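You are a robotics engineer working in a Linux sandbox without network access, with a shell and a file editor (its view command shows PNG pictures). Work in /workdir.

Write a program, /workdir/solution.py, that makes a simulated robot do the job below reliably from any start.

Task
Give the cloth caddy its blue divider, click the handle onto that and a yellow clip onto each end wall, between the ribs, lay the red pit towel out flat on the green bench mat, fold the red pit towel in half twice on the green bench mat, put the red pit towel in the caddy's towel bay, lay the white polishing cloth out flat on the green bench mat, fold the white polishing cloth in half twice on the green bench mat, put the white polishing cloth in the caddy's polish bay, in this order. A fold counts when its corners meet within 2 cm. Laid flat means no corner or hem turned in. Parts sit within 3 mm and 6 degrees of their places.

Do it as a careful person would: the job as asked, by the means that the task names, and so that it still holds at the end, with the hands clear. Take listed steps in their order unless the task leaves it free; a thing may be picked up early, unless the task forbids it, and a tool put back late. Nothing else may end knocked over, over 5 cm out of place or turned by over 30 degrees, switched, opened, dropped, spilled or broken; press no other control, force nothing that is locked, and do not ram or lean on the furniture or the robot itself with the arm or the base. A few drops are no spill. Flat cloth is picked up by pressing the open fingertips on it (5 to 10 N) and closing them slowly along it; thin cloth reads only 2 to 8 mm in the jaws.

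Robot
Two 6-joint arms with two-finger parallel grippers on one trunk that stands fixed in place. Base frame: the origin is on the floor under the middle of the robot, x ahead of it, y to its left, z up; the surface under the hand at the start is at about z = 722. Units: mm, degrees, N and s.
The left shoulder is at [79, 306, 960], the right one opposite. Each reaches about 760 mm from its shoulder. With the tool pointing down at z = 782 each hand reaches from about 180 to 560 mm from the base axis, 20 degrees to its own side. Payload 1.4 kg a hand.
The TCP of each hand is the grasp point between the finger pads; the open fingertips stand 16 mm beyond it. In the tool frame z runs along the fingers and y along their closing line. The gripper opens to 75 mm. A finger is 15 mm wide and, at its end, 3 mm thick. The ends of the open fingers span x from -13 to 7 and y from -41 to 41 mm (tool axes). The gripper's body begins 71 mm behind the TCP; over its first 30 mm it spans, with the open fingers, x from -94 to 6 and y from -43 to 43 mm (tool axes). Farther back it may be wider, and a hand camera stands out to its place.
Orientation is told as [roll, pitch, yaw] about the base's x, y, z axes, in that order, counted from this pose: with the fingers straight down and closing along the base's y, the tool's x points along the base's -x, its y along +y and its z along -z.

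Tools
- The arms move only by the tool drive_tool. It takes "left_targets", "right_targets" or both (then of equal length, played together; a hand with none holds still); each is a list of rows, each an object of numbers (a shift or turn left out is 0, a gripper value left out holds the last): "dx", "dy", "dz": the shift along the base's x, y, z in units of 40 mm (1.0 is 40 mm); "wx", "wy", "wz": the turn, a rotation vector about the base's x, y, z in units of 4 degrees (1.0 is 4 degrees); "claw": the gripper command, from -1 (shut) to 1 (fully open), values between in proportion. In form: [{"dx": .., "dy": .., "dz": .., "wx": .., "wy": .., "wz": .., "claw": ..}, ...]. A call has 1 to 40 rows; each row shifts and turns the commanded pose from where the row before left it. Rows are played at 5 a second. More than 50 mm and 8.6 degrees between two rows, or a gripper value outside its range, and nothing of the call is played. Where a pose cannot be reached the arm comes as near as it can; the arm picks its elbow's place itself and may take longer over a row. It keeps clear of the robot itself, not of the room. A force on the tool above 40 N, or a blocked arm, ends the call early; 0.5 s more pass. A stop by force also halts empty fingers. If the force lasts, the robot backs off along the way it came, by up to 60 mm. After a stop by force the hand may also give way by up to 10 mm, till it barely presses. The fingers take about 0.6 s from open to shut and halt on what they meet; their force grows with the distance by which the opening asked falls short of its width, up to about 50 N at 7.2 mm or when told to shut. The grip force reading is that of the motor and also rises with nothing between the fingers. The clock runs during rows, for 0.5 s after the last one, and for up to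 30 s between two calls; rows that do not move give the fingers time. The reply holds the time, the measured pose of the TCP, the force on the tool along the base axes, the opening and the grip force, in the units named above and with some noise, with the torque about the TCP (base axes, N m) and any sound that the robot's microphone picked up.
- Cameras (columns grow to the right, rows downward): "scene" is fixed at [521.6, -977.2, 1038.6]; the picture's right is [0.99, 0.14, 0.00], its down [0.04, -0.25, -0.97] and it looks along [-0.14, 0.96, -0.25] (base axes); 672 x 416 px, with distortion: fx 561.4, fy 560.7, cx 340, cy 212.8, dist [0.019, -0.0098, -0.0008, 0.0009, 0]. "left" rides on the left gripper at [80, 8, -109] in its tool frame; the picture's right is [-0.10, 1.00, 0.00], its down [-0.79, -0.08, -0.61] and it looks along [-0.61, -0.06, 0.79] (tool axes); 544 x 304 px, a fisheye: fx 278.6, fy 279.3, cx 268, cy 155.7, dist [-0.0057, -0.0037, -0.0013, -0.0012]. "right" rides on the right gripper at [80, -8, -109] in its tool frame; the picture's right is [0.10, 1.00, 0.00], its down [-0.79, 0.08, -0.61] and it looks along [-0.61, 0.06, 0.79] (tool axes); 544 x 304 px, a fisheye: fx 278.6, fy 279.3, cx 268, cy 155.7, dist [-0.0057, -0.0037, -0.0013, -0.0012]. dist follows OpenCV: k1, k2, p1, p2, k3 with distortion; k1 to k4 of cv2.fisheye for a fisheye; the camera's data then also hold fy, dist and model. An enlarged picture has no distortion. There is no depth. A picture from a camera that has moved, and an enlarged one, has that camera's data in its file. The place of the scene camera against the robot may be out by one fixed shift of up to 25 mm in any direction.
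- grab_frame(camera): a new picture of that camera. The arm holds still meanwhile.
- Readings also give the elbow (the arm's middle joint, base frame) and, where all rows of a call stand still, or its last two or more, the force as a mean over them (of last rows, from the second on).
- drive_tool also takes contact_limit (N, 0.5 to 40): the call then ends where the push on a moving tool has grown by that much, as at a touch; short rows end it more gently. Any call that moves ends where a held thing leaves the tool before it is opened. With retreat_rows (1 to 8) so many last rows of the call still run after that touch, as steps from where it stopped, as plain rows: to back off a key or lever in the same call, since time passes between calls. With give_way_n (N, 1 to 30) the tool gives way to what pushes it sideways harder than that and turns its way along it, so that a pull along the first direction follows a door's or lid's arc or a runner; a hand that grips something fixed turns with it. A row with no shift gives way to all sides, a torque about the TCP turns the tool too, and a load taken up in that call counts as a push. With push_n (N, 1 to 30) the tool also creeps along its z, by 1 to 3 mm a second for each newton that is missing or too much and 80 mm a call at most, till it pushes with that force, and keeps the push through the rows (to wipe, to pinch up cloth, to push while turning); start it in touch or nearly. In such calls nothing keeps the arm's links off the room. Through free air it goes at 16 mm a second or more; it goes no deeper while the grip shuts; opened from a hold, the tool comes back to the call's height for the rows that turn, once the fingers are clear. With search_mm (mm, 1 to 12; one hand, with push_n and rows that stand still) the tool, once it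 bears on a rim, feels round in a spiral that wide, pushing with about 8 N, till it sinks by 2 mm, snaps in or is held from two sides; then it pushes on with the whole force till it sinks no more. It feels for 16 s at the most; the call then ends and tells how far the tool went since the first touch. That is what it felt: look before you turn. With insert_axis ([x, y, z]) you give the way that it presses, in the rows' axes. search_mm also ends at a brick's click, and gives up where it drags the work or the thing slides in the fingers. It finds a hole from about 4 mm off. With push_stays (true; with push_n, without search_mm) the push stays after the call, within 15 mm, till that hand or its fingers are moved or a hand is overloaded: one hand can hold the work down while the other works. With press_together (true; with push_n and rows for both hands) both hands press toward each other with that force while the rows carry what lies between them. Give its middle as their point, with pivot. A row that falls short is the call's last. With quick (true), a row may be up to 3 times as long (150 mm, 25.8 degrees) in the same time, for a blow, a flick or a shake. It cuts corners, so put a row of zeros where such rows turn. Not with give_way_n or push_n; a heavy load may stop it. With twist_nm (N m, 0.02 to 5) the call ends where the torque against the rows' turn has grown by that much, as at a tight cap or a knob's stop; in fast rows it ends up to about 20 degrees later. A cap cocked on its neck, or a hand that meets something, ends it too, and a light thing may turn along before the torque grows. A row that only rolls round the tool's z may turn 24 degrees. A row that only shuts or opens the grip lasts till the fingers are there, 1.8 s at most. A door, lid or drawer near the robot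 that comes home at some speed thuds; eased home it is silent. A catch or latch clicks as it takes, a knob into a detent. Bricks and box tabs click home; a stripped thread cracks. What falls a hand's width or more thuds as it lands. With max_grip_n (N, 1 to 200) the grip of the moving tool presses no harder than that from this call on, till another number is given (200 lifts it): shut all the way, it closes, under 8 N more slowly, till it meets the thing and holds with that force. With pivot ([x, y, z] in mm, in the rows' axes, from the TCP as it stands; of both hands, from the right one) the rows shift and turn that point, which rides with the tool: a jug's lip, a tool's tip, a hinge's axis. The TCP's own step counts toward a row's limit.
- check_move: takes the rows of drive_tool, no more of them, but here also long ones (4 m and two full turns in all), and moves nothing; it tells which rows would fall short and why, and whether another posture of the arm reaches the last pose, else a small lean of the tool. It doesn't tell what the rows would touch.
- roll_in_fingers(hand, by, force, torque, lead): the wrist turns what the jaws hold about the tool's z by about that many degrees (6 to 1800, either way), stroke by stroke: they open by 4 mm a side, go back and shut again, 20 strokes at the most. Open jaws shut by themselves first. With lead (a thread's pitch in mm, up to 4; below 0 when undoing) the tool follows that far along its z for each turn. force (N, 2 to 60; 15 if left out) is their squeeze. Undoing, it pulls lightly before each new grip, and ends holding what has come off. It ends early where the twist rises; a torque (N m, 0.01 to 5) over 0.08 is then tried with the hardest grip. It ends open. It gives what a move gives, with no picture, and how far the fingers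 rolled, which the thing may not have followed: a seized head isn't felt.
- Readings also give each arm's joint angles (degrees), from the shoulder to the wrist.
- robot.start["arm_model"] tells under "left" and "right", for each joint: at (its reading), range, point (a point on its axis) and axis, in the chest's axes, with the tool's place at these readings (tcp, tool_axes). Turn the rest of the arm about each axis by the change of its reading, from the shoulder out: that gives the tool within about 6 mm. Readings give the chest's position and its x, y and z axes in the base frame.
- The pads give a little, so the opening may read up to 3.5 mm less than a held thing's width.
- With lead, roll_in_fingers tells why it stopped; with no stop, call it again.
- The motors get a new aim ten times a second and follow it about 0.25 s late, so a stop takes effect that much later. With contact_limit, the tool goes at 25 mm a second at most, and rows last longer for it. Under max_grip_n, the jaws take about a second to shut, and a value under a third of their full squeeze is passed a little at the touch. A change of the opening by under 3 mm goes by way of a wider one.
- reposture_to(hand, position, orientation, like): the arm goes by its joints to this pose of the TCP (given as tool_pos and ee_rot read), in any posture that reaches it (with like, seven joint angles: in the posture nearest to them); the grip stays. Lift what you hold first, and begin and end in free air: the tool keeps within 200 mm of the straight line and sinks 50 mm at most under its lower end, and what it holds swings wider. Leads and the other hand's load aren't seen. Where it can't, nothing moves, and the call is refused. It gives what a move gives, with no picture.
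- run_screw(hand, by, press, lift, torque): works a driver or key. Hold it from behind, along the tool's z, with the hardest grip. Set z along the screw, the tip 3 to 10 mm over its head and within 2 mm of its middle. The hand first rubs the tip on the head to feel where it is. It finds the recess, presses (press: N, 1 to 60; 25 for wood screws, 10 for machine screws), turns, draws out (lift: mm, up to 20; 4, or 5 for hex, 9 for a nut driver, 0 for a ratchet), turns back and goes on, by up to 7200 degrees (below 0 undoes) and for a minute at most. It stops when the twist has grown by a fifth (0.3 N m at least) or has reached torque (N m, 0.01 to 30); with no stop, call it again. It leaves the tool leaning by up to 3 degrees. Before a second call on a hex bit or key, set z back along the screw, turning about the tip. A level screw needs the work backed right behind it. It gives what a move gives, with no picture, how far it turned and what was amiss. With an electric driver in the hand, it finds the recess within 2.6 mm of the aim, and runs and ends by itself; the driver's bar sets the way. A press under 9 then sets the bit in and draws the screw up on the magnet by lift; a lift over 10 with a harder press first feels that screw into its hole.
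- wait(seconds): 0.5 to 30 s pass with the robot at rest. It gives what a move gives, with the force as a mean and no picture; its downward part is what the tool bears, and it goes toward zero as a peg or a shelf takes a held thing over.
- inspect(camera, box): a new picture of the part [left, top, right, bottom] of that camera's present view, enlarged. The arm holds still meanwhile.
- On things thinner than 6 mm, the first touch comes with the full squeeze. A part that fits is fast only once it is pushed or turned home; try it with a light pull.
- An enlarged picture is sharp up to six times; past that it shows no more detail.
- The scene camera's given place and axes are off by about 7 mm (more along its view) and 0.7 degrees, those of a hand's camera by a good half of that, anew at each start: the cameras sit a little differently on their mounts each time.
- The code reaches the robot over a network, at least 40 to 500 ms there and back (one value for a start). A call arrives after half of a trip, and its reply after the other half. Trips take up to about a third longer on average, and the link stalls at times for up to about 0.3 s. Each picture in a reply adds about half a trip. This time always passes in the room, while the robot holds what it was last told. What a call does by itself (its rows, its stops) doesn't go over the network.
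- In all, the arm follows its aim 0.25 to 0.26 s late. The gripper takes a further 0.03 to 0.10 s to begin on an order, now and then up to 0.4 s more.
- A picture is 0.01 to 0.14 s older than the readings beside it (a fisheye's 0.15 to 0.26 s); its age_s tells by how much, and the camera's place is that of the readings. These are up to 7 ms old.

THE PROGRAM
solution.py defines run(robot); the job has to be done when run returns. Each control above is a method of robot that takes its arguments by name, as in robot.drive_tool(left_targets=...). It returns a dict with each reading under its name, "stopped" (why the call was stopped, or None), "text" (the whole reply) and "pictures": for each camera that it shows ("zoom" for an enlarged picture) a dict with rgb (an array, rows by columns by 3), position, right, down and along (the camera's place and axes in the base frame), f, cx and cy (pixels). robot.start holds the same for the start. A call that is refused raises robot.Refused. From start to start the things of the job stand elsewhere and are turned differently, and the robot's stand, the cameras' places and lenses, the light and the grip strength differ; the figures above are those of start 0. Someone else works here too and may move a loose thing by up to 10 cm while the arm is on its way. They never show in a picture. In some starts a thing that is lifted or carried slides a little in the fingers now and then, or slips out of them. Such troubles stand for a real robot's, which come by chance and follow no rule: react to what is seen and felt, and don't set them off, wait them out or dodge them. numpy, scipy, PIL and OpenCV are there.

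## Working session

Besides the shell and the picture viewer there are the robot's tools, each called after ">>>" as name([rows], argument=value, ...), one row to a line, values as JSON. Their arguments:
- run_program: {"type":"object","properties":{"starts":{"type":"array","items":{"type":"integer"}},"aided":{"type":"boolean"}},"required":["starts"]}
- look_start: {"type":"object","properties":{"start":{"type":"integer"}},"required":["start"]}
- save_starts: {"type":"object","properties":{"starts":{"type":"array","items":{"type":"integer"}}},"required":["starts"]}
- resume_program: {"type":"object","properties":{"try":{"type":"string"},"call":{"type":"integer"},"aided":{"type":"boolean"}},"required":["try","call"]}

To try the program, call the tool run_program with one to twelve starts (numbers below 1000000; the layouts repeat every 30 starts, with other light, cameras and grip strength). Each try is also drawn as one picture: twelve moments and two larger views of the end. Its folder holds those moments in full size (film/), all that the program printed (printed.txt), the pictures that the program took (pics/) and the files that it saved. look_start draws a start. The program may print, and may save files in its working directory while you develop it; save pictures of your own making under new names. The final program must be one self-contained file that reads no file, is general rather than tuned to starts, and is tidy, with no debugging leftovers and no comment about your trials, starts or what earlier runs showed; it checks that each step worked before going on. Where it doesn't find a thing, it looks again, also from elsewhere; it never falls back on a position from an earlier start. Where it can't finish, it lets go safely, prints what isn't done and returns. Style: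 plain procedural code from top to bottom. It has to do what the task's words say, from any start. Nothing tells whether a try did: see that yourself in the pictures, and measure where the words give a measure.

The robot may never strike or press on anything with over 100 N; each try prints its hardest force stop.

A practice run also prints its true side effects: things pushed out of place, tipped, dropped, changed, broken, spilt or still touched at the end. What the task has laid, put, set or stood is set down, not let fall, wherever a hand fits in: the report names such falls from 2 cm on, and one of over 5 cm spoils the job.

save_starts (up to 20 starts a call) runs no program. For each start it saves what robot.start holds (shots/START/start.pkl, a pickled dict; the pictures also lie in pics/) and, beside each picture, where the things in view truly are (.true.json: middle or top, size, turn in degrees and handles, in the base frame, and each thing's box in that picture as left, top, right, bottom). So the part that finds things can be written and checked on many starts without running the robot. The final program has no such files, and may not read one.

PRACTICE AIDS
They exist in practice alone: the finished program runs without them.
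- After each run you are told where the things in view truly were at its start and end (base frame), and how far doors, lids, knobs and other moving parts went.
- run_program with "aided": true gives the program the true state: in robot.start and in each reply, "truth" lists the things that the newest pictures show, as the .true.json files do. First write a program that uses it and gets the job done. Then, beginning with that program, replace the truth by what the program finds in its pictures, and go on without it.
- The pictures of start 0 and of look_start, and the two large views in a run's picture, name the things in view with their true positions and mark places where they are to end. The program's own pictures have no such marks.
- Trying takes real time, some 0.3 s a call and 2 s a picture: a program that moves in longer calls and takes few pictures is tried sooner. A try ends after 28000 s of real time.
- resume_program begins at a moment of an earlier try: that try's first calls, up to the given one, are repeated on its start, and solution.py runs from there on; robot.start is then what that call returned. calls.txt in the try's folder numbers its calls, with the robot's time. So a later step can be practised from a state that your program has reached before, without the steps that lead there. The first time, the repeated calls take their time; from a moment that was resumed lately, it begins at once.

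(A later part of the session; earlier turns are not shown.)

```bash
cd /workdir && sed -n 331,600p src/d_cloth.py; cat src/y_begin.py src/dbg.py src/e7.py
```

```text
    return points[length(points - target).argmin()] if len(points) else None


def tip_pinches(hand, shape, tip, span, margin):
    """The ways for a hand to pinch up a tip of the cloth."""
    found = []
    for angle in range(-75, 91, 15):
        across = yaw(angle) @ tip['inward'] * span / 2
        point = pinch_point(shape, tip['point'], across, margin)
        for pinch in [] if point is None else touches(hand, point + across, point - across):
            found.append(dict(pinch, tip=tip['point'], inward=tip['inward'], shift=V['shift'] * min(1, 1.4 * np.cos(np.radians(angle))),
                              cost=pinch['cost'] + length(point - tip['point']) / 15))
    return found


def drag_out(cloth, shape):
    """Lifts the cloth by one tip with the right hand and trails it out across the mat. A corner hangs lowest and lands first."""
    options = [(pinch['cost'] - 6 * tip['likeness'] - length(tip['point'] - shape['middle']) / 50, pinch)
               for tip in cloth_tips(shape) for pinch in tip_pinches('right', shape, tip, 40, 7)]
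    if not options:
        raise RuntimeError(f"the {cloth['name']} lies out of reach")
    pinch = min(options, key=lambda option: option[0])[1]
    if not pinch_up([pinch]):
        return
    way = frame('mat')[1] @ yaw(-38)[:, 0]
    rotation = yaw(wrap(bearing(way) - bearing(pinch['inward']), 180)) @ upright(pinch['pose'][1])
    carry_cloth({'right': (at_height((pinch['tip'] + shape['middle']) / 2, MAT_TOP + 290), upright(pinch['pose'][1]))})
    if lay({'right': (work_spot() + 175 * way + 18 * UP, rotation)}, way, 1.41 * cloth['side'] - 45, 10):
        drop_cloth(['right'], 36, 22 * way)


def choose_corners(cloth, shape):
    """The pinches on two tips that are likeliest to be the ends of one hem, and their merit."""
    tips_seen = cloth_tips(shape)
    note_tips(cloth, tips_seen)
    ways = {hand: [tip_pinches(hand, shape, tip, V['span'], V['margin']) for tip in tips_seen] for hand in SIDE}
    best = -np.inf, None
    for left, lefts in zip(tips_seen, ways['left']):
        for right, rights in zip(tips_seen, ways['right']):
            line = left['point'] - right['point']
            share = length(line) / cloth['side']
            sure = left['likeness'] * right['likeness'] * np.exp(-((share - 0.97) / 0.15) ** 2)
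            merit = left['likeness'] + right['likeness'] + 1.5 * sure + 2 * min(share, 2 - share) + note_pair(left, right)
            if length(line) < 95 or abs(wrap(bearing(line) - 105)) > 100 or merit < best[0]:
                continue
            cost, pinches = best_pair(*([dict(pinch, cost=pinch['cost'] + note_style(pinch, unit(line))) for pinch in found] for found in (lefts, rights)))
            if merit - cost / 12 > best[0]:
                best = merit - cost / 12, pinches
    return best


def stretch(middle, rotations, width, widest):
    """Draws the hands apart until the cloth between them is taut. Gives their distance then."""
    across = frame('mat')[1][:, 1]
    for _ in range(9):
        width = min(width + 28, widest)
        carry_cloth({hand: (middle + SIDE[hand] * across * width / 2, rotations[hand]) for hand in SIDE}, 9)
        play()
        apart = length(tips('left') - tips('right'))
        note('stretch', width, apart, opening('left'), opening('right'))
        if apart < width - 11 or width == widest:
            break
    return apart


def spread(cloth, shape, pinches):
    """Lifts the cloth by two tips, stretches it between the hands and lays it down on the mat."""
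    if not pinch_up(pinches):
        return
    left, right = (pinch['tip'] for pinch in pinches)
    ahead, across = frame('mat')[1][:, 0], frame('mat')[1][:, 1]
    swing = yaw(bearing(across) - bearing(left - right))
    rotations = {pinch['hand']: swing @ upright(pinch['pose'][1]) for pinch in pinches}
    width, middle = max(120, length(tips('left') - tips('right')) - 8), work_spot() + 30 * ahead + 285 * UP
    shift_hands(SIDE, np.clip(shape['middle'] - (left + right) / 2, -50, 50) * FLAT + 130 * UP)
    carry_cloth({hand: (middle + SIDE[hand] * across * width / 2, rotations[hand]) for hand in SIDE})
    width = stretch(middle, rotations, width, cloth['side'] + 30) - 2
    inset = np.mean([abs(swing @ (pinch['inner'] - pinch['tip']) @ ahead) for pinch in pinches])
    note('spread', width, inset, 'body', (pinches[0]['inward'] + pinches[1]['inward']) @ swing.T @ ahead)
    note_cloth(cloth, 'hanging')
    if width < cloth['side'] + 6:
        ends = {hand: (work_spot() - ahead * (cloth['side'] / 2 - inset) + SIDE[hand] * across * width / 2 + V['height'] * UP, rotations[hand]) for hand in SIDE}
        if lay(ends, -ahead, cloth['side'] - inset, V['drag']):
            smooth_out(pinches, -ahead, MAT_TOP + 3)
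    else:
        ends = {hand: (work_spot() + yaw(15) @ (SIDE[hand] * across * width / 2 - 60 * ahead) + 22 * UP, yaw(15) @ rotations[hand]) for hand in SIDE}
        if lay(ends, -yaw(15) @ ahead, 0.8 * cloth['side'], 30):
            drop_cloth(list(SIDE), 36, -12 * ahead)


def lies_flat(cloth, shape):
    corners, stray = four_sides(shape)
    on_the_mat = (np.abs(local(frame('mat'), corners)[:, :2]) < MAT[:2] / 2 + 4).all()
    return stray < 9 and (np.abs(sides_of(corners) / cloth['side'] - 1) < 0.055).all() and on_the_mat


def lay_flat(cloth):
    """Works on the cloth until it lies open and flat on the mat. Gives its map."""
    for attempt in range(V.get('tries', 12)):
        shape = see_cloth(cloth, on_mat(70, -250) if attempt == 0 else work_spot())
        if lies_flat(cloth, shape):
            return shape
        note_attempt(attempt, shape)
        merit, pinches = choose_corners(cloth, shape)
        if merit > 1.2:
            spread(cloth, shape, pinches)
        else:
            drag_out(cloth, shape)
    raise RuntimeError(f"the {cloth['name']} would not lie flat")


def tug(point, shift):
    """Slides the top layer of cloth along with the shut fingertips."""
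    touch = min(touches('right', point - 2 * unit(shift), point + 2 * unit(shift)) + touches('right', point - 2 * NORTH, point + 2 * NORTH),
                key=lambda touch: touch['cost'], default=None)
    if not touch or not approach([touch]):
        return
    shift_hands(['right'], -10 * UP, 4, push=-V['tug'] * UP)
    play()
    start = tips('right')
    for _ in range(3):
        rest = (start + shift - tips('right')) * FLAT
        if rest @ unit(shift) < 2:
            break
        shift_hands(['right'], rest, 6)
        play()
        note_held('tugged', [touch], tips('right') - start)
    relax('right')
    shift_hands(['right'], 40 * UP, 20)


# ---------------------------------------------------------------- folding and stowing

def top_pinches(hand, point, outward, span, slack):
    """The ways to pinch up the top layer at a point."""
    return [dict(touch, cost=touch['cost'] + (off / 15) ** 2, tip=point, shift=0) for off in range(-slack, slack + 1, 10)
            for touch in touches(hand, point - yaw(off) @ outward * span / 2, point + yaw(off) @ outward * span / 2)]


def edge_pinches(hand, point, outward, bite, thickness, slack, inset=0):
    """The ways to pinch up all layers at a point of the outline: one finger comes down beside the cloth, the other on it."""
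    hub = point - inset * outward
    return [dict(touch, cost=touch['cost'] + (off / 25) ** 2, tip=point, force=V['edge'], thrust=V['thrust']) for off in range(-slack, slack + 1, 15)
            for touch in touches(hand, hub - yaw(off) @ outward * (bite - inset) + thickness * UP, hub + yaw(off) @ outward * (7 + inset))]


def fold_by_ridge(cloth, pinches, swing, end, way):
    """Pinches up the fold's line, lifts it till the halves hang together and lays them down with the fold at an end point."""
    if not pinch_up(pinches):
        return
    middle, drop = np.mean([pinch['held'] for pinch in pinches], 0), cloth['side'] / 2 - 8
    shift_hands(SIDE, (drop - 2) * UP, 20)
    play()
    note_cloth(cloth, 'draped')
    ends = {pinch['hand']: (end + swing @ (pinch['held'] - middle), swing @ upright(pinch['pose'][1])) for pinch in pinches}
    if lay(ends, way, drop, 50):
        note_held('placed', pinches)
        drop_cloth(list(ends), 24, 15 * way)


def fold_by_hem(pinches, targets, level, roll=0):
    """Pinches up the ends of a hem and carries them over to the opposite corners."""
    if not pinch_up(pinches):
        return
    way = unit(np.mean(targets, 0) - np.mean([pinch['tip'] for pinch in pinches], 0))
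    ends = []
    for pinch, target in zip(pinches, targets):
        inset = pinch['inner'] - pinch['tip']
        ends.append(at_height(target + inset - 2 * (inset @ way) * way, level + 12))
    for angle in np.radians([30, 60, 90, 120, 150, 180]):
        share = (1 - np.cos(angle)) / 2
        carry_cloth({pinch['hand']: (pinch['held'] + share * (end - pinch['held']) + 0.37 * length(end - pinch['inner']) * np.sin(angle) * UP,
                                     turn(np.cross(UP, way) * roll * share) @ (upright(pinch['pose'][1]) if share > 0.4 else pinch['pose'][1]))
                     for pinch, end in zip(pinches, ends)}, 20)
    if carried([pinch['hand'] for pinch in pinches]):
        note_scene()
        smooth_out(pinches, way, level - 6)


def first_fold(cloth, shape):
    corners, _ = four_sides(shape)
    left, right = (corners[0] + corners[1]) / 2, (corners[2] + corners[3]) / 2
    line, ahead = unit(left - right), frame('mat')[1][:, 0]
    if V['fold'] == 'hem':
        ways = [[dict(pinch, cost=pinch['cost'] + note_style(pinch, line)) for pinch in
                 tip_pinches(hand, shape, {'point': corner, 'inward': unit(corners.mean(0) - corner)}, V['span'], V['margin'])]
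                for hand, corner in (('left', corners[0]), ('right', corners[3]))]
        _, pinches = best_pair(*ways)
        if pinches:
            fold_by_hem(pinches, corners[1:3], MAT_TOP + 12)
            return -ahead
    if V['fold'] == 'along':
        _, pinches = best_pair(top_pinches('left', left - 20 * line, line, 30, 20), top_pinches('right', right + 20 * line, -line, 30, 20))
    else:
        _, pinches = best_pair(top_pinches('left', left - 12 * line, np.cross(line, UP), 34, 20), top_pinches('right', right + 12 * line, np.cross(line, UP), 34, 20))
    if not pinches:
        raise RuntimeError('no fold pinch')
    fold_by_ridge(cloth, pinches, yaw(bearing(ahead) + 90 - bearing(line)), work_spot() - (cloth['side'] / 2 - 15) * ahead + 14 * UP, -ahead)
    return ahead


def corner_pinches(hand, corners, index, bite, thickness):
    outward = unit(unit(corners[index] - corners[index - 1]) + unit(corners[index] - corners[index - 3]))
    return edge_pinches(hand, corners[index], outward, bite, thickness, 45, 10)


def second_fold(cloth, shape, open_side):
    corners, _ = four_sides(shape)
    way = unit(corners[0] + corners[1] - corners[2] - corners[3])
    if V['fold2'] == 'two':
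        _, pinches = best_pair(corner_pinches('left', corners, 1, V['bite'], V['h2']), corner_pinches('right', corners, 0, V['bite'], V['h2']))
        if pinches:
            fold_by_hem(pinches, corners[[2, 3]], MAT_TOP + 26)
            return -way
    if V['fold2'] == 'drape':
        near, far = (corners[1] + corners[2]) / 2, (corners[0] + corners[3]) / 2
        line = unit(far - near)
        _, pinches = best_pair(edge_pinches('left', near, -line, V['bite'] - 6, V['h2'], 45, 8), edge_pinches('right', far, line, V['bite'] - 4, V['h2'], 45, 8))
        if pinches:
            fold_by_ridge(cloth, pinches, yaw(-90), work_spot() + [-90, 30, 24], -EAST)
            return None
    note('fold2 by one hand')
    pinch = min(edge_pinches('right', (corners[2] + corners[3]) / 2 + 12 * open_side, -way, V['bite'], V['h2'], 0), key=lambda pinch: pinch['cost'])
    fold_by_hem([pinch], [(corners[0] + corners[1]) / 2 + 12 * open_side], MAT_TOP + 26, 50)
    return way


def stow(cloth, shape, loose):
    """Pinches up the folded cloth at the corner where its own corners lie, and lays it into its bay."""
    corners, _ = four_sides(shape)
    middle, index = corners.mean(0), np.argmax(corners @ loose)
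    if V['stow'] == 'two':
        pairs = [(best_pair(corner_pinches('left', corners, left, V['bite'] + 4, V['h4']), corner_pinches('right', corners, right, V['bite'] + 4, V['h4'])), index in (left, right))
                 for left, right in ((1, 2), (1, 0), (0, 3), (2, 3))]
        pinches = min(pairs, key=lambda pair: pair[0][0] - 10 * pair[1])[0][1]
    if V['stow'] == 'corner':
        pinches = [min(corner_pinches('right', corners, index, 48, V['h4'] + 3), key=lambda pinch: pinch['cost'])]
    elif V['stow'] == 'side' or not pinches:
        point = 0.62 * corners[index] + 0.38 * corners[index ^ 1]
        pinches = [min(edge_pinches('right', point, unit(corners[index] - corners[3 - index]), 45, V['h4'] + 3, 15), key=lambda pinch: pinch['cost'])]
    held = np.mean([pinch['inner'] for pinch in pinches], 0)
    way = unit(np.sum([pinch['outer'] - pinch['inner'] for pinch in pinches], 0) * FLAT) if len(pinches) == 1 else unit((held - middle) * FLAT)
    drop, bay, options = ((held - corners) @ way).max(), place(frame('caddy'), [BAY[cloth['bay']], 0, FLOOR + 30]), []
    for quarter in (0, 90, -90, 180):
        swing = yaw(quarter + wrap(bearing(frame('caddy')[1][:, 0]) - bearing(corners[0] - corners[1]), 90))
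        ends = {pinch['hand']: (bay + swing @ ((0.8 * pinch['inner'] + 0.2 * pinch['outer'] - middle) * FLAT + 4 * way), swing @ pinch['pose'][1]) for pinch in pinches}
        poses, cost = roomy(ends)
        options.append((cost + abs(quarter) / 6 + sum(length(turn_vector(poses[hand][1] @ ends[hand][1].T) * [1, 1, 2]) for hand in ends) / 3, ends, swing @ way))
    cost, ends, onward = min(options, key=lambda option: option[0])
    note('stow', cost, onward, drop)
    if not pinch_up(pinches):
        return
    hands, top = list(ends), TABLE + drop + 110
    shift_hands(hands, 0.8 * drop * UP - 0.4 * drop * way, 20)
    shift_hands(hands, (top - place(goal(hands[0]), TIP)[2]) * UP)
    carry_cloth({hand: (at_height(point - onward * (drop - 35), top), rotation) for hand, (point, rotation) in ends.items()}, 28)
    if not carried(hands):
        return
    note_cloth(cloth, 'over bay')
    for back, height, step in ((drop - 35, drop + 35, 20), (drop - 2, drop + 10, 14), (drop - 40, drop - 22, 14), (0, 0, 14)):
        carry_cloth({hand: (at_height(point - onward * back, max(FLOOR + height, point[2])), rotation) for hand, (point, rotation) in ends.items()}, step)
    play()
    note_held('placed', pinches)
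    drop_cloth(hands, 30)
def begin(robot):
    S.clear()
    S.update(robot=robot, reply=robot.start, command={}, goal={}, lead={}, trim={}, push={}, fitted=[], held={}, snaps=0,
             queue={hand: [] for hand in SIDE}, calibration=np.r_[ARM_GUESS, ARM_GUESS, np.zeros(6)],
             covariance=np.diag(np.r_[ARM_SPREAD, ARM_SPREAD, np.ones(6)] ** 2))
    S['claw'] = {hand: opening(hand) for hand in SIDE}
    S['mount'] = {hand: compose(invert(reading(hand)), picture_pose(robot.start['pictures'][hand])) for hand in SIDE}
    for hand in SIDE:
        forget_command(hand)


import pickle, time, os, threading, traceback, sys
cv2.setNumThreads(1)
np.set_printoptions(suppress=True,linewidth=200,precision=1,floatmode='fixed')
LOG=[];VIEWS=[];TRUTH={};T0=time.time()
START=int(os.getcwd().split('start')[-1].split('_')[0])
def log(*a):
    with open('log.txt','a') as f: print(len(LOG),*[round(x,2) if isinstance(x,float) else {k:round(float(y),2) for k,y in x.items()} if isinstance(x,dict) else x for x in a],file=f)
class Spy:
    def __init__(s,robot): s.r=robot;s.start=robot.start;s.Refused=robot.Refused;s.note(robot.start)
    def note(s,r):
        for n in {t['name'] for t in r.get('truth',[])}: TRUTH[n]=[t for t in r['truth'] if t['name']==n]
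    def __getattr__(s,name):
        def f(**k):
            t=time.time();r=getattr(s.r,name)(**k);s.note(r)
            d={a:b for a,b in r.items() if a!='pictures'}
            who='>'.join(x.name for x in traceback.extract_stack()[:-1] if x.name in globals() and x.name not in('run','main','play','look'))
            LOG.append((name,k,d,dict(S['command']),who,time.time()-t,{h:goal(h) for h in SIDE},S['calibration'].copy()))
            if 'left_tool_pos' in r:
                x=[l for l in r['text'].split('\n') if l and not l.startswith(('left_','right_','chest','time','left joints','right joints','stops so'))]
                if x and not all('mean' in l for l in x): log('TEXT',who,x)
            return r
        return f
def note(*a): log(*a)
NAMES={'clip':'yellow label clip','handle':'carrying handle','divider':'blue divider'}
def true_part(name,near):
    c=TRUTH['cloth caddy'][0];C=(np.array(c['centre'])*FLAT,yaw(c['yaw']+90))
    t=min(TRUTH[NAMES[name]],key=lambda t:length(local(C,t['centre'])-near))
    return local(C,t['centre']),t['yaw']-c['yaw']-90,t.get('tilt')
def note_part(views,name,pose,share):
    for v in views: v.setdefault('parts',[]).append((name,pose))
    q=compose(invert(frame('caddy')),pose);x=[q[0]]
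    if NAMES[name] in TRUTH: p,a,t=true_part(name,q[0]);x=['err',q[0]-p,wrap(bearing(q[1][:,0])-a,180),'tilt',t,np.degrees(np.arccos(min(1,q[1][2,2])))]
    log('fit',name,share,*x)
def note_truth(what,name,seat,felt):
    x=[]
    if NAMES[name] in TRUTH: p,a,t=true_part(name,seat[0]);x=['true',p-seat[0],wrap(a-90,180),t]
    log(what,name,'felt',felt,*x)
def note_carries(cs):
    for c in cs: log('carry',c['hand'],c['name'],'cost',c['cost'],'w',c['width'],'tilt',np.degrees(np.arcsin(-c['grip'][1][2,0])),place(c['grip'],TIP),c['target'][0])
_look=look
def look(hand,box=AHEAD):
    v=_look(hand,box);v['call']=len(LOG);v['who']=LOG[-1][4];v['gap']=opening(hand);v['tools']={h:tool(h) for h in SIDE}
    flush();VIEWS.append(v);return v
def flush():
    for i,v in enumerate(VIEWS):
        if 'rgb' in v and i<len(VIEWS)-2: VIEWS[i]={a:b for a,b in v.items() if a not in('rgb','hidden')}
    if VIEWS: VIEWS[-1].setdefault('cal',S['calibration'].copy())
def dump():
    flush();pickle.dump((LOG,[{a:b for a,b in v.items() if a not in('rgb','hidden')} for v in VIEWS],{k:v for k,v in S.items() if k not in('robot','reply')}),open('log.pkl','wb'))
def run(robot):
    def dog(): log('WATCHDOG'); dump(); os._exit(3)
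    t=threading.Timer(LIMIT,dog); t.daemon=True; t.start()
    try: main(Spy(robot))
    except Exception: log('EXC',traceback.format_exc()[-700:])
    finally: log('END sim',S['reply']['time_s'],'real',time.time()-T0,'cpu',time.process_time()); dump(); t.cancel()
def offset(): return frame('caddy')[0]-np.array(TRUTH['cloth caddy'][0]['centre'])*FLAT
def own(cloth): return np.array(TRUTH[cloth['name']][0]['own_corners'])+offset()
def note_cloth(cloth,what):
    S['robot'].grab_frame(camera='scene');log_cloth(cloth,what)
def log_cloth(cloth,what):
    t=TRUTH[cloth['name']][0];c=own(cloth)
    log(what,'open',t['lies_open'],'top',t['top_z'],'own',(c-on_mat(0,0)).round().astype(int).tolist(),'d',[int(length((c[i]-c[j])*FLAT)) for i,j in((0,1),(1,2),(2,3),(3,0),(0,2),(1,3))])
def note_shape(cloth,shape):
    S['cloth']=cloth;c,s=four_sides(shape);shape['view']['cloth']=dict(cloth,own=own(cloth),outline=shape['outline'],truth=TRUTH[cloth['name']][0]);shape['view']['pinches']=S['pinched']=[]
    log('SHAPE',shape['open'],shape['whole'],'stray',float(s),sides_of(c));log_cloth(cloth,'  true')
RNG=np.random.default_rng(START)
def rel(p): return (np.array(p)-on_mat(0,0)).round().astype(int).tolist()
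def note_pressed(*a): pass
def note_scene(): S['robot'].grab_frame(camera='scene')
def note_pinch(what,ps):
    if what=='shut': S['pinched']+=[(p['inner'],p['outer']) for p in ps]
    for p in ps:
        h=p['hand'];o=unit((p['outer']-p['inner'])*FLAT);d=tips(h)-p['inner']
        if what=='shut': log(what,h,'open',opening(h),'tilt',round(np.degrees(np.arccos(min(1,-p['pose'][1][2,2])))),'dir',round(bearing(o)),'off',np.array([d@o,np.cross(o,d)[2],tips(h)[2]-724]),'Fz',S['reply'][h+'_wrist_force'][2])
    if what!='shut': log(what,[opening(p['hand']) for p in ps],rel(own(S['cloth'])))
def note_held(what,ps,*a): log(what,[(rel(tips(p['hand'])),opening(p['hand'])) for p in ps],'own',rel(own(S['cloth'])),*a)
def note_tips(cloth,ts):
    c=own(cloth)
    for t in ts:
        d=length((c-t['point'])*FLAT);t['id']=int(d.argmin()) if d.min()<24 else -1
    log('tips',[(t['id'],round(float(t['likeness']),1)) for t in ts])
def note_pair(a,b):
    return V.get('oracle',0)*((a['id']>=0)+(b['id']>=0)+2*(min(a['id'],b['id'])>=0 and (a['id']-b['id'])%2)-1)
def note_style(p,line):
    o=unit(p['outer']-p['inner']);w={'along':line,'across':np.cross(line,UP),'diag':p['inward'],'trans':np.cross(p['inward'],UP)}[V['style']]
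    return 5*(1-(o@w)**2)
def note_attempt(n,shape):
    if 'draw' in V: V['draw'](n,shape)
LIMIT=1600
RED=dict(name='red pit towel',colour='red',side=260.,bay='towel');WHITE=dict(name='white polishing cloth',colour='white',side=250.,bay='polish')
PLAN={2:(RED,dict(fold='hem',fs='along',fold2='two',stow='two',fr='plain')),
      3:(RED,dict(fold='drape',fold2='one',stow='corner',fr='plain',tug=4)),
      25:(RED,dict(fold='along',fold2='two',stow='side',fr='iron',h2=4)),
      18:(RED,dict(fold='hem',fs='trans',fold2='drape',stow='two',fr='iron',h2=10,tug=0.5)),
      6:(WHITE,dict(fold='drape',fold2='two',stow='two',fr='plain')),
      4:(WHITE,dict(fold='hem',fs='along',fold2='one',stow='side',fr='iron',tug=4)),
      24:(WHITE,dict(fold='drape',fold2='drape',stow='corner',fr='plain',h2=4,tug=0.5)),
      5:(WHITE,dict(fold='hem',fs='along',fold2='two',stow='two',fr='plain',h2=10)),
      7:(WHITE,dict(fold='along',fold2='two',stow='corner',fr='iron'))}
def assemble():
    clear_way();change_to('right');calibrate_on('right', 'caddy', [(190, -20, 40)], False)
    for h,n,e in(('right','divider',0),('left','handle',0),('left','clip',-1),('left','clip',1)):
        log('=====',n,e,S['reply']['time_s']);mount(h,n,e)
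def draw(n,shape):
    if shape['open']>.7: V.update(style=RNG.choice(['along','across','diag','trans']),span=RNG.choice([27,35]),margin=RNG.choice([3,6]),release=RNG.choice(['plain','iron']),stroke=RNG.choice([0,15]),height=RNG.choice([12,22]))
    else: V.update(style=RNG.choice(['across','diag']),span=36,margin=7,release='iron',stroke=10,height=14)
    log('--- op',n,S['reply']['time_s'],*[V[k] for k in('style','span','margin','release','stroke','height')])
def close_ups(points):
    for p in points:
        travel('right',sight_pose('right',p,210,slant=.1),75);look('right')
def main(robot):
    begin(robot);survey()
    if START not in PLAN: return assemble()
    cloth,v=PLAN[START];V.update(v,tries=7,oracle=1,draw=draw);S['cloth']=cloth
    S['holder']=((on_mat(190,75,30),np.eye(3)),np.array([30.,180,64]))
    S['fitted']=[((np.array([0,0,746.]),yaw(90)),PLATE),((np.array([0,0,777.]),yaw(90)),TAB),((np.array([0,0,788.]),yaw(90)),SIZE['handle'])]
    if START in(2,6,5):
        p=work_spot();t=touches('right',p,p+36*NORTH)[0];approach([t])
        for f in(0,3,6): plan('right',t['pose'],rows=3,push=-f*UP);play();log('bare',f,tips('right')-p,S['reply']['right_wrist_force'])
        relax('right')
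    try: shape=lay_flat(cloth)
    except RuntimeError as e:
        log(e);shape=see_cloth(cloth,work_spot())
        if shape['open']<.8: return
    log('===== fold',S['reply']['time_s'],V['fold']);V.update(style=V.get('fs'),span=30,margin=4,release=V['fr'],stroke=4)
    for i in range(2):
        side=first_fold(cloth,shape);shape=see_cloth(cloth,work_spot()-60*EAST,10)
        if shape['open']<.75: break
    c,_=four_sides(shape);close_ups([c[0],c[3]] if side[0]>0 else [c[1],c[2]])
    c=own(cloth);c=c[np.argsort(c[:,1])]
    for a,b in(c[:2],c[2:]):
        if a[2]<b[2]: a,b=b,a
        d=(b-a)*FLAT
        if 7<length(d)<45 and a[2]-b[2]>4: log('tug',rel(a),d);tug(at_height(a+16*unit(shape['middle']-a),MAT_TOP+5),d)
    shape=see_cloth(cloth,shape['middle'],10)
    log('===== fold2',S['reply']['time_s'],V['fold2'])
    for i in range(2):
        way=second_fold(cloth,shape,side);shape=see_cloth(cloth,shape['middle']+(50*way if way is not None else 0),18)
        if shape['open']<.42: break
    note_scene();close_ups([own(cloth).mean(0)])
    log('===== stow',S['reply']['time_s'],V['stow'])
    stow(cloth,shape,own(cloth).mean(0)-shape['middle']);plan_together({h:pivoted(raised(goal(h),40*(goal(h)[0][2]<850)),arm_base(h),9*SIDE[h]*UP) for h in SIDE});park('right');play()
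    travel('left',sight_pose('left',place(frame('caddy'),[BAY[cloth['bay']],0,FLOOR]),260),75);stagger();look('left');note_cloth(cloth,'stowed')
```

```bash
cd /workdir && cat src/b_vision.py
```

```text
# ---------------------------------------------------------------- pictures

WIDE, AHEAD, BELOW, FINGERS = [60, 0, 484, 200], [90, 0, 454, 200], [90, 0, 454, 60], [170, 60, 370, 260]
MAT_TOP, FLOOR, RIM = TABLE + 2, TABLE + 4, TABLE + 44
MAT, CADDY, LABEL = np.array([320.0, 330.0, 2.0]), np.array([358.0, 178.0, 43.6]), np.array([42.0, 120.0, 0.0])


def finger_points(gap, side, margin=0.0):
    """Points on one finger, in the tool frame."""
    points = []
    for z in np.r_[16 + margin, 12:-36:-4, -45, -57, -66]:
        thickness = np.interp(-z, [-16, 13, 57], [3, 6, 24])
        for x in np.linspace(7 + margin, -6 - margin - (16 - z), 6):
            points += [[x, side * (gap / 2 + y), z] for y in (-margin, thickness / 2, thickness + margin)]
    return np.array(points)


def box_corners(size, centre=(0, 0, 0)):
    return np.array([[x, y, z] for x in (-0.5, 0.5) for y in (-0.5, 0.5) for z in (-0.5, 0.5)]) * size + centre


def project(view, points):
    seen = local(view['camera'], points)
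    return seen[..., :2] / np.maximum(seen[..., 2:], 1) * view['f'] + view['centre']


def cover(view, points):
    """The pixels that a convex body covers."""
    mask = np.zeros(view['rgb'].shape[:2], np.uint8)
    cv2.fillConvexPoly(mask, cv2.convexHull(np.clip(project(view, points), -9999, 9999).round().astype(np.int32)), 1)
    return mask > 0


def camera_mount(hand, errors):
    return S['mount'][hand][0] + errors[6:9], turn(errors[9:12]) @ S['mount'][hand][1]


def camera_pose(view, errors):
    return compose(true_pose(view['hand'], view['read'], errors), camera_mount(view['hand'], errors))


def picture_pose(picture):
    u, _, v = np.linalg.svd(np.column_stack([picture['right'], picture['down'], picture['along']]))
    return np.array(picture['position'], float), u @ v


def look(hand, box=AHEAD):
    """Takes an undistorted picture with a hand's camera."""
    if S['queue'][hand]:
        pause(hand, 1)
    play()
    picture = S['robot'].inspect(camera=hand, box=box)['pictures']['zoom']
    view = {'hand': hand, 'rgb': np.asarray(picture['rgb'], np.float32), 'f': picture['f'],
            'centre': np.array([picture['cx'], picture['cy']]) - 0.4,
            'read': compose(picture_pose(picture), invert(S['mount'][hand]))}
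    view['camera'] = camera_pose(view, errors_of(hand))
    view['tool'] = true_pose(hand, view['read'], errors_of(hand))
    view['hidden'] = cover(view, place(view['tool'], box_corners([100, 130, 40], [-42, 0, -82])))
    for side in (-1, 1):
        view['hidden'] |= cover(view, place(view['tool'], finger_points(opening(hand), side, 1.2)))
    return view


def blanked(view, boxes):
    """A copy of a view in which what some boxes cover counts as hidden."""
    hidden = view['hidden'].copy()
    for pose, size in boxes:
        corners = place(pose, box_corners(size + 3))
        if local(view['camera'], corners)[:, 2].min() > 10:
            hidden |= cover(view, corners)
    return dict(view, hidden=hidden)


def paler(hue, among):
    """Above zero where a hue is much weaker than in the pixels that show it clearly."""
    clear = hue[among & (hue > 0.26)]
    return (np.median(clear) if len(clear) > 500 else 0.45) - 0.2 - hue


def tint(view, name):
    """A picture that is above zero on things of one colour, with NaN where the hand is in the way."""
    red, green, blue = view['rgb'].transpose(2, 0, 1)
    light = (red + green + blue) / 3 + 10
    around = cv2.blur(light, (61, 61))
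    value = {'green': lambda: np.minimum(green - red - 0.15 * light, green - blue) / around,
             'not green': lambda: np.minimum(0.2 - (green - red) / light, 0.2),
             'grey': lambda: 1.5 * (0.12 * light - green + blue) / around,
             'dark': lambda: 0.6 - 0.8 * light / around,
             'black': lambda: np.log(60 / light),
             'wood': lambda: np.minimum(red - green, green - blue - 0.18 * light) / around,
             'yellow': lambda: np.minimum(np.minimum(green - 0.4 * red - 0.6 * blue - 0.27 * light, 2 * red - 1.7 * green) / light, 0.2),
             'blue': lambda: np.minimum(np.minimum(green - red - 0.4 * light, 2 * blue - 1.9 * green) / light, 0.25),
             'red': lambda: (red - 1.5 * green + 0.5 * blue - 0.3 * light) / around,
             'white': lambda: np.min([paler((green - red) / light, green > blue), paler((red - blue) / light, green > 0.7 * red), light / 70 - 1], 0)}[name]()
    value[view['hidden']] = np.nan
    return value


def sample(image, pixels):
    pixels = pixels.astype(np.float32)
    return cv2.remap(image, pixels[..., 0], pixels[..., 1], cv2.INTER_LINEAR, borderValue=(np.nan,) * 3)


def ground(centre, radius, step):
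    """A level square grid of points; rows run along y and columns along x."""
    x, y = np.meshgrid(*[np.arange(-radius, radius + step / 2, step)] * 2)
    return np.dstack([x, y, 0 * x]) + centre


def find_rectangle(evidence, grid, size, border):
    """The pose of the rectangle that best holds positive evidence with negative evidence around it, and its score."""
    step = grid[0, 1, 0] - grid[0, 0, 0]
    patch = ground(np.zeros(3), step * int((length(size[:2]) / 2 + border) / step + 1), step)
    evidence = np.nan_to_num(evidence).astype(np.float32)
    best = None, -1.0
    for angle in np.arange(-90, 90, 3 if size[0] > 100 else 6):
        beyond = (np.abs(patch @ yaw(angle))[..., :2] - size[:2] / 2).max(axis=2)
        inside, ring = beyond < 0, (beyond >= 0) & (beyond < border)
        score = cv2.filter2D(evidence, -1, np.float32(0.6 * inside / inside.sum() - 0.4 * ring / ring.sum()), borderType=cv2.BORDER_CONSTANT)
        _, top, _, (column, row) = cv2.minMaxLoc(score)
        if top > best[1]:
            best = (grid[row, column], yaw(angle)), top
    return best


def box_edges(size, centre, margin, spacing, top_only=False):
    """Points along a box's edges: for each its place and the normals of the two faces that meet there."""
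    axes, edges = np.eye(3), []
    for along, first, second in ((1, 0, 2), (0, 1, 2)) + (() if top_only else ((2, 0, 1),)):
        half = size[along] / 2 - margin
        for one in (-axes[first], axes[first]):
            for other in ((UP,) if top_only else (-axes[second], axes[second])):
                for offset in np.linspace(-half, half, int(2 * half / spacing) + 1):
                    edges.append([centre + (one + other) * size / 2 + offset * axes[along], one, other])
    return np.array(edges)


def placed_edges(pose, edges):
    edges = edges @ pose[1].T
    edges[:, 0] += pose[0]
    return edges


def find_edges(view, image, edges, span, outermost=False):
    """Looks across each edge for the steepest outward fall of the image. Gives which were found, where, and the normals."""
    pixels = project(view, edges[:, 0])
    normals = unit(project(view, edges[:, 0] + np.cross(edges[:, 1], edges[:, 2])) - pixels)[:, ::-1] * [1, -1]
    normals *= np.sign(((project(view, edges[:, 0] + edges[:, 1]) - pixels) * normals).sum(1))[:, None]
    offsets = np.arange(-span - 2, span + 2.1, 0.5)
    profile = sample(image, pixels[:, None] + normals[:, None] * offsets[:, None])
    fall = np.nan_to_num(profile[:, :-4] - profile[:, 4:])
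    border = np.nancumsum(np.clip(10 * profile, -0.5, 1), axis=1).argmax(1)
    if outermost:
        fall[np.abs(offsets[2:-2] - offsets[border, None]) > 4] = 0
    peak, each = fall[:, 1:-1].argmax(1) + 1, np.arange(len(edges))
    before, top, after = fall[each, peak - 1], fall[each, peak], fall[each, peak + 1]
    offset = offsets[peak + 2] + 0.25 * (before - after) / np.minimum(before - 2 * top + after, -1e-9)
    found = (top > 0.17) & (before > 0) & (after > 0) & (top >= before) & (top >= after)
    return found, pixels + normals * offset[:, None], normals


def misfit(view, points, pixels, normals):
    """How far points project from pixels along the normals, and the gradient of that by the points' places."""
    seen = local(view['camera'], points)
    slope = np.c_[normals, -(normals * seen[:, :2]).sum(1) / seen[:, 2]] * view['f'] / seen[:, 2:]
    return ((project(view, points) - pixels) * normals).sum(1), slope @ view['camera'][1].T


def by_motion(points, gradient, pivot):
    """The gradient by a shift and a turn of all points about a pivot."""
    return np.c_[gradient, np.radians(np.cross(points - pivot, gradient))]


def weights(residual, scale):
    return 0.2 / (1 + (residual / scale) ** 2) ** 2 / scale ** 2


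def narrowing(span):
    return [(width, 0.45 * width - 0.75) for width in (45, 32, 20, 12, 7, 4, 3) if width <= span]


# ---------------------------------------------------------------- the mat, the caddy and the arms' errors

def frame(name, calibration=None):
    """The pose of the mat's or the caddy's middle, at floor level."""
    x, y, angle = (S['calibration'] if calibration is None else calibration)[SLOT[name]]
    return np.array([x, y, 0.0]), yaw(angle)


def set_frame(name, pose):
    slot = SLOT[name]
    S['calibration'][slot] = pose[0][0], pose[0][1], bearing(pose[1][:, 0])
    S['covariance'][slot, :] = S['covariance'][:, slot] = 0
    S['covariance'][slot, slot] = np.diag([400.0, 400.0, 25.0])


def fitted_parts():
    """The boxes (pose, size) of what has been put on or into the caddy."""
    return [(compose(frame('caddy'), pose), size) for pose, size in S['fitted']]


def loosen(name, distance):
    """Allows for the mat or the caddy having moved by about a distance."""
    S['covariance'][SLOT[name], SLOT[name]] += np.diag([distance, distance, distance / 3]) ** 2


LANDMARKS = [('mat', 'green', box_edges(MAT, (TABLE + 1) * UP, 15, 6, True)),
             ('caddy', 'grey', box_edges(CADDY, (TABLE + CADDY[2] / 2) * UP, 12, 6, True)),
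             ('caddy', 'dark', np.vstack([box_edges(LABEL, np.array([x, 0, FLOOR + 0.6]), 3, 3, True) for x in (-69, 109)]))]


def sight_crossing(view, points, z):
    """Where the lines of sight to the points pass a height."""
    sight = view['camera'][0] - points
    return points + sight * (z - points[..., 2:]) / sight[..., 2:]


def over_caddy(view, points, z, margin):
    return (np.abs(local(frame('caddy'), sight_crossing(view, points, z))[..., :2]) < CADDY[:2] / 2 + margin).all(-1)


def in_sight(view, colour, edges):
    if colour == 'green':
        return ~(over_caddy(view, edges[:, 0], RIM, 6) | over_caddy(view, edges[:, 0], RIM - 20, 6))
    if colour == 'grey':
        return ((view['camera'][0] - edges[:, 0]) * edges[:, 1]).sum(1) < -10
    return over_caddy(view, edges[:, 0], RIM, -9)


def motion_between(first, second):
    return np.r_[second[0] - first[0], turn_vector(second[1] @ first[1].T)]


def view_spread(view):
    """The covariance of the camera's shift and turn that the play in the joints leaves open."""
    hand = view['hand']
    cameras = [compose(forward(hand, inverse(hand, view['read']) + step), S['mount'][hand]) for step in np.eye(7, 6, -1) * RATTLE]
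    motions = np.array([motion_between(cameras[0], camera) for camera in cameras[1:]])
    return motions.T @ motions + np.diag([0.3] * 3 + [0.08] * 3) ** 2


def locate(view, span=12, names=('caddy', 'mat'), least=0.5):
    """Fits the calibration to the edges of the mat, the caddy and its labels.

    Tells whether at least a share of the first named one's edges fit; if not, nothing is changed."""
    slot, count = SLOT[view['hand']], len(S['calibration'])
    prior = np.r_[S['calibration'], np.zeros(6)]  # the last six: what this one view is off by besides
    certainty = np.linalg.inv(block_diag(S['covariance'], view_spread(view)))
    camera = camera_pose(view, prior[slot])
    moves = np.c_[np.zeros((6, count)), np.eye(6)]
    for index, step in enumerate(np.eye(21) * 0.01):
        moves[:, slot.start + index] = motion_between(camera, camera_pose(view, prior[slot] + step)) / 0.01
    held = [(compose(view['tool'], invert(carry['grip'])), carry['size']) for hand, carry in S['held'].items() if hand == view['hand']]
    free = blanked(view, fitted_parts() + held)
    landmarks = [(name, colour, edges, tint(free, colour)) for name, colour, edges in LANDMARKS if name in names]
    state, first_guess = prior.copy(), camera
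    view['camera'] = camera
    for width, scale in narrowing(span):
        matches, shown = [], dict.fromkeys(names, 8)
        for name, colour, edges, image in landmarks:
            placed = placed_edges(frame(name, state), edges)
            visible = in_sight(view, colour, placed) & np.isfinite(sample(image, project(view, placed[:, :1]))[:, 0])
            found, pixels, normals = find_edges(view, image, placed, width, colour == 'dark' and width > 4)
            found &= visible
            matches.append((name, edges[found, 0], pixels[found], normals[found]))
            shown[name] += visible.sum()
        for _ in range(3):
            normal, pull, fitting = certainty.copy(), certainty @ (state - prior), dict.fromkeys(names, 8)
            for name, points, pixels, normals in matches:
                points = place(frame(name, state), points)
                residual, gradient = misfit(view, points, pixels, normals)
                jacobian = -by_motion(points, gradient, view['camera'][0]) @ moves
                jacobian[:, SLOT[name]] = by_motion(points, gradient, frame(name, state)[0])[:, [0, 1, 5]]
                weighted = jacobian.T * weights(residual, scale)
                normal, pull = normal + weighted @ jacobian, pull + weighted @ residual
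                fitting[name] += (np.abs(residual) < 1.2).sum()
            state -= np.linalg.solve(normal, pull)
            camera = camera_pose(view, state[slot])
            view['camera'] = camera[0] + state[-6:-3], turn(state[-3:]) @ camera[1]
    fits = fitting[names[0]] >= least * shown[names[0]]
    note('locate', {name: fitting[name] / shown[name] for name in names}, (state - prior)[42:48])
    if fits:
        S['calibration'], S['covariance'] = state[:count], np.linalg.inv(normal)[:count, :count]
    else:
        view['camera'] = first_guess
    view['tool'] = compose(view['camera'], invert(camera_mount(view['hand'], errors_of(view['hand']))))
    return fits


def fingertip_pixel(view, near):
    """The topmost point of the dark finger that reaches up to about a pixel, or None."""
    left, top = np.maximum(near.astype(int) - 70, 0)
    window = cv2.GaussianBlur(view['rgb'], (0, 0), 0.8)[top:top + 170, left:left + 140]
    vividness = window.max(2) - window.min(2) + 0.2 * window[..., 1]
    _, labels, stats, _ = cv2.connectedComponentsWithStats(np.uint8(vividness < np.percentile(vividness, [2, 65]).mean()))
    if len(stats) < 2:
        return None
    rows, columns = np.nonzero(labels == 1 + stats[1:, cv2.CC_STAT_AREA].argmax())
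    return np.array([left + columns[rows < rows.min() + 4].mean(), top + rows.min() - 0.5]) if rows.min() > 1 else None


def measure_fingertips(hand):
    """Fixes the camera's place on the hand from where the open fingertips show against the mat."""
    for x, y, height in ((-40, 50, 230), (-70, 90, 200), (0, 60, 200)):
        travel(hand, sight_pose(hand, place(frame('mat'), [x, y, MAT_TOP]), height, slant=0.58), 75)
        view, slot = look(hand, FINGERS), SLOT[hand]
        ends = [[6.6, side * (opening(hand) / 2 + 0.8), 15.7] for side in (-1, 1)]
        shown = np.array([project(dict(view, camera=camera_mount(hand, errors_of(hand) + step)), ends) for step in np.eye(22, 21, -1) * 0.01])
        seen = [fingertip_pixel(view, pixel) for pixel in shown[0]]
        if any(pixel is None for pixel in seen):
            continue
        surprise, jacobian = (seen - shown[0]).ravel(), np.zeros((4, len(S['calibration'])))
        jacobian[:, slot] = (shown[1:] - shown[0]).reshape(21, 4).T / 0.01
        weight = np.linalg.inv(jacobian @ S['covariance'] @ jacobian.T + np.eye(4) * 0.5)
        note('fingertips', surprise, surprise @ weight @ surprise)
        if surprise @ weight @ surprise < 40:
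            gain = S['covariance'] @ jacobian.T @ weight
            S['calibration'], S['covariance'] = S['calibration'] + gain @ surprise, S['covariance'] - gain @ jacobian @ S['covariance']
            return
    raise RuntimeError(f'the {hand} fingertips do not show against the mat')


def find_landmark(name, views):
    """Finds the mat or the caddy in views from high above the bench."""
    size, colour = (MAT, 'green') if name == 'mat' else (CADDY, 'grey')
    grid = ground(np.array([480, 0, TABLE + size[2]]), 520, 5)
    evidence = sum(np.nan_to_num(np.sign(sample(tint(view, colour), project(view, grid)))) for view in views)
    wood = np.any([sample(tint(view, 'wood'), project(view, grid)) > 0 for view in views], axis=0)
    bench = np.zeros(wood.shape, np.uint8)
    if wood.any():
        cv2.fillConvexPoly(bench, cv2.convexHull(cv2.findNonZero(np.uint8(wood))), 1)
    pose, score = find_rectangle(np.sign(evidence) * bench, grid, size, 20)
    if score > 0.5:
        set_frame(name, (pose[0], yaw(wrap(bearing(pose[1][:, 0]), 90 if name == 'mat' else 180))))
    return score > 0.5


def park(hand):
    travel(hand, reach(hand, np.array([270.0, 330.0 * SIDE[hand], 930.0])))


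def change_to(hand):
    """Takes the other hand out of this one's way."""
    park('left' if hand == 'right' else 'right')
    play()


def sight_pose(hand, point, height, spin=0, least_tilt=0, slant=0.2):
    """A pose whose camera, at a height over a point, sees it at a slant to the fingers' direction (the tips are at 0.58)."""
    poses = []
    for tilt in range(least_tilt, 62, 2):
        rotation = yaw(outward(hand, point)) @ turn([0, -tilt, 0]) @ yaw(spin) @ DOWN
        sight = rotation @ [-slant, 0, 1]
        poses.append((point + sight * height / min(sight[2], -0.3) - rotation @ S['mount'][hand][0], rotation))
        if reserve(hand, poses[-1]) > 4:
            return poses[-1]
    return max(poses, key=lambda pose: reserve(hand, pose))


def calibrate_on(hand, name, stances, refind):
    """Looks at the mat or the caddy in each stance (height, spin, tilt), until the model fits what the camera sees."""
    fitted = 0
    for stance in stances + [(340, 25, 0), (340, -25, 0)]:
        travel(hand, sight_pose(hand, at_height(frame(name)[0], TABLE), *stance))
        view = look(hand, WIDE)
        if refind and not fitted and not find_landmark(name, [view]):
            continue
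        if locate(view, 45, (name,), 0.6):
            fitted += 1
        if fitted == len(stances):
            return
    raise RuntimeError(f'the {name} does not show as expected')


def caddy_in_place(view):
    """Fits the caddy in a view. If it is not about where it was, finds it anew from above and says so."""
    loosen('caddy', 1)
    if locate(view, 12, least=0.7):
        return True
    loosen('caddy', 4)
    if locate(view, 32, least=0.55) or locate(view, 12, least=0.35):
        return True
    calibrate_on(view['hand'], 'caddy', [(340, 0, 0)], True)
    return False


def survey():
    """Finds the mat and the caddy, and calibrates both arms and cameras on them."""
    views = []
    for x, y, tilt in ((370, 170, 9), (330, 260, 3), (430, 120, 27)):
        plan_together({hand: reach(hand, np.array([x, y * SIDE[hand], 1030.0]), tilt) for hand in SIDE}, claw=75)
        views += [look(hand, WIDE) for hand in SIDE]
        if find_landmark('mat', views) and find_landmark('caddy', views):
            break
    else:
        raise RuntimeError('the mat and the caddy were not both found')
    park('left')
    measure_fingertips('right')
    calibrate_on('right', 'mat', [(340, 0, 0), (340, 70, 0), (340, -70, 0), (200, 0, 36)], True)
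    change_to('left')
    measure_fingertips('left')
    calibrate_on('left', 'mat', [(340, 0, 0)], False)
    calibrate_on('left', 'caddy', [(340, 0, 0), (340, -70, 0), (340, 70, 0), (190, 20, 40)], True)
```

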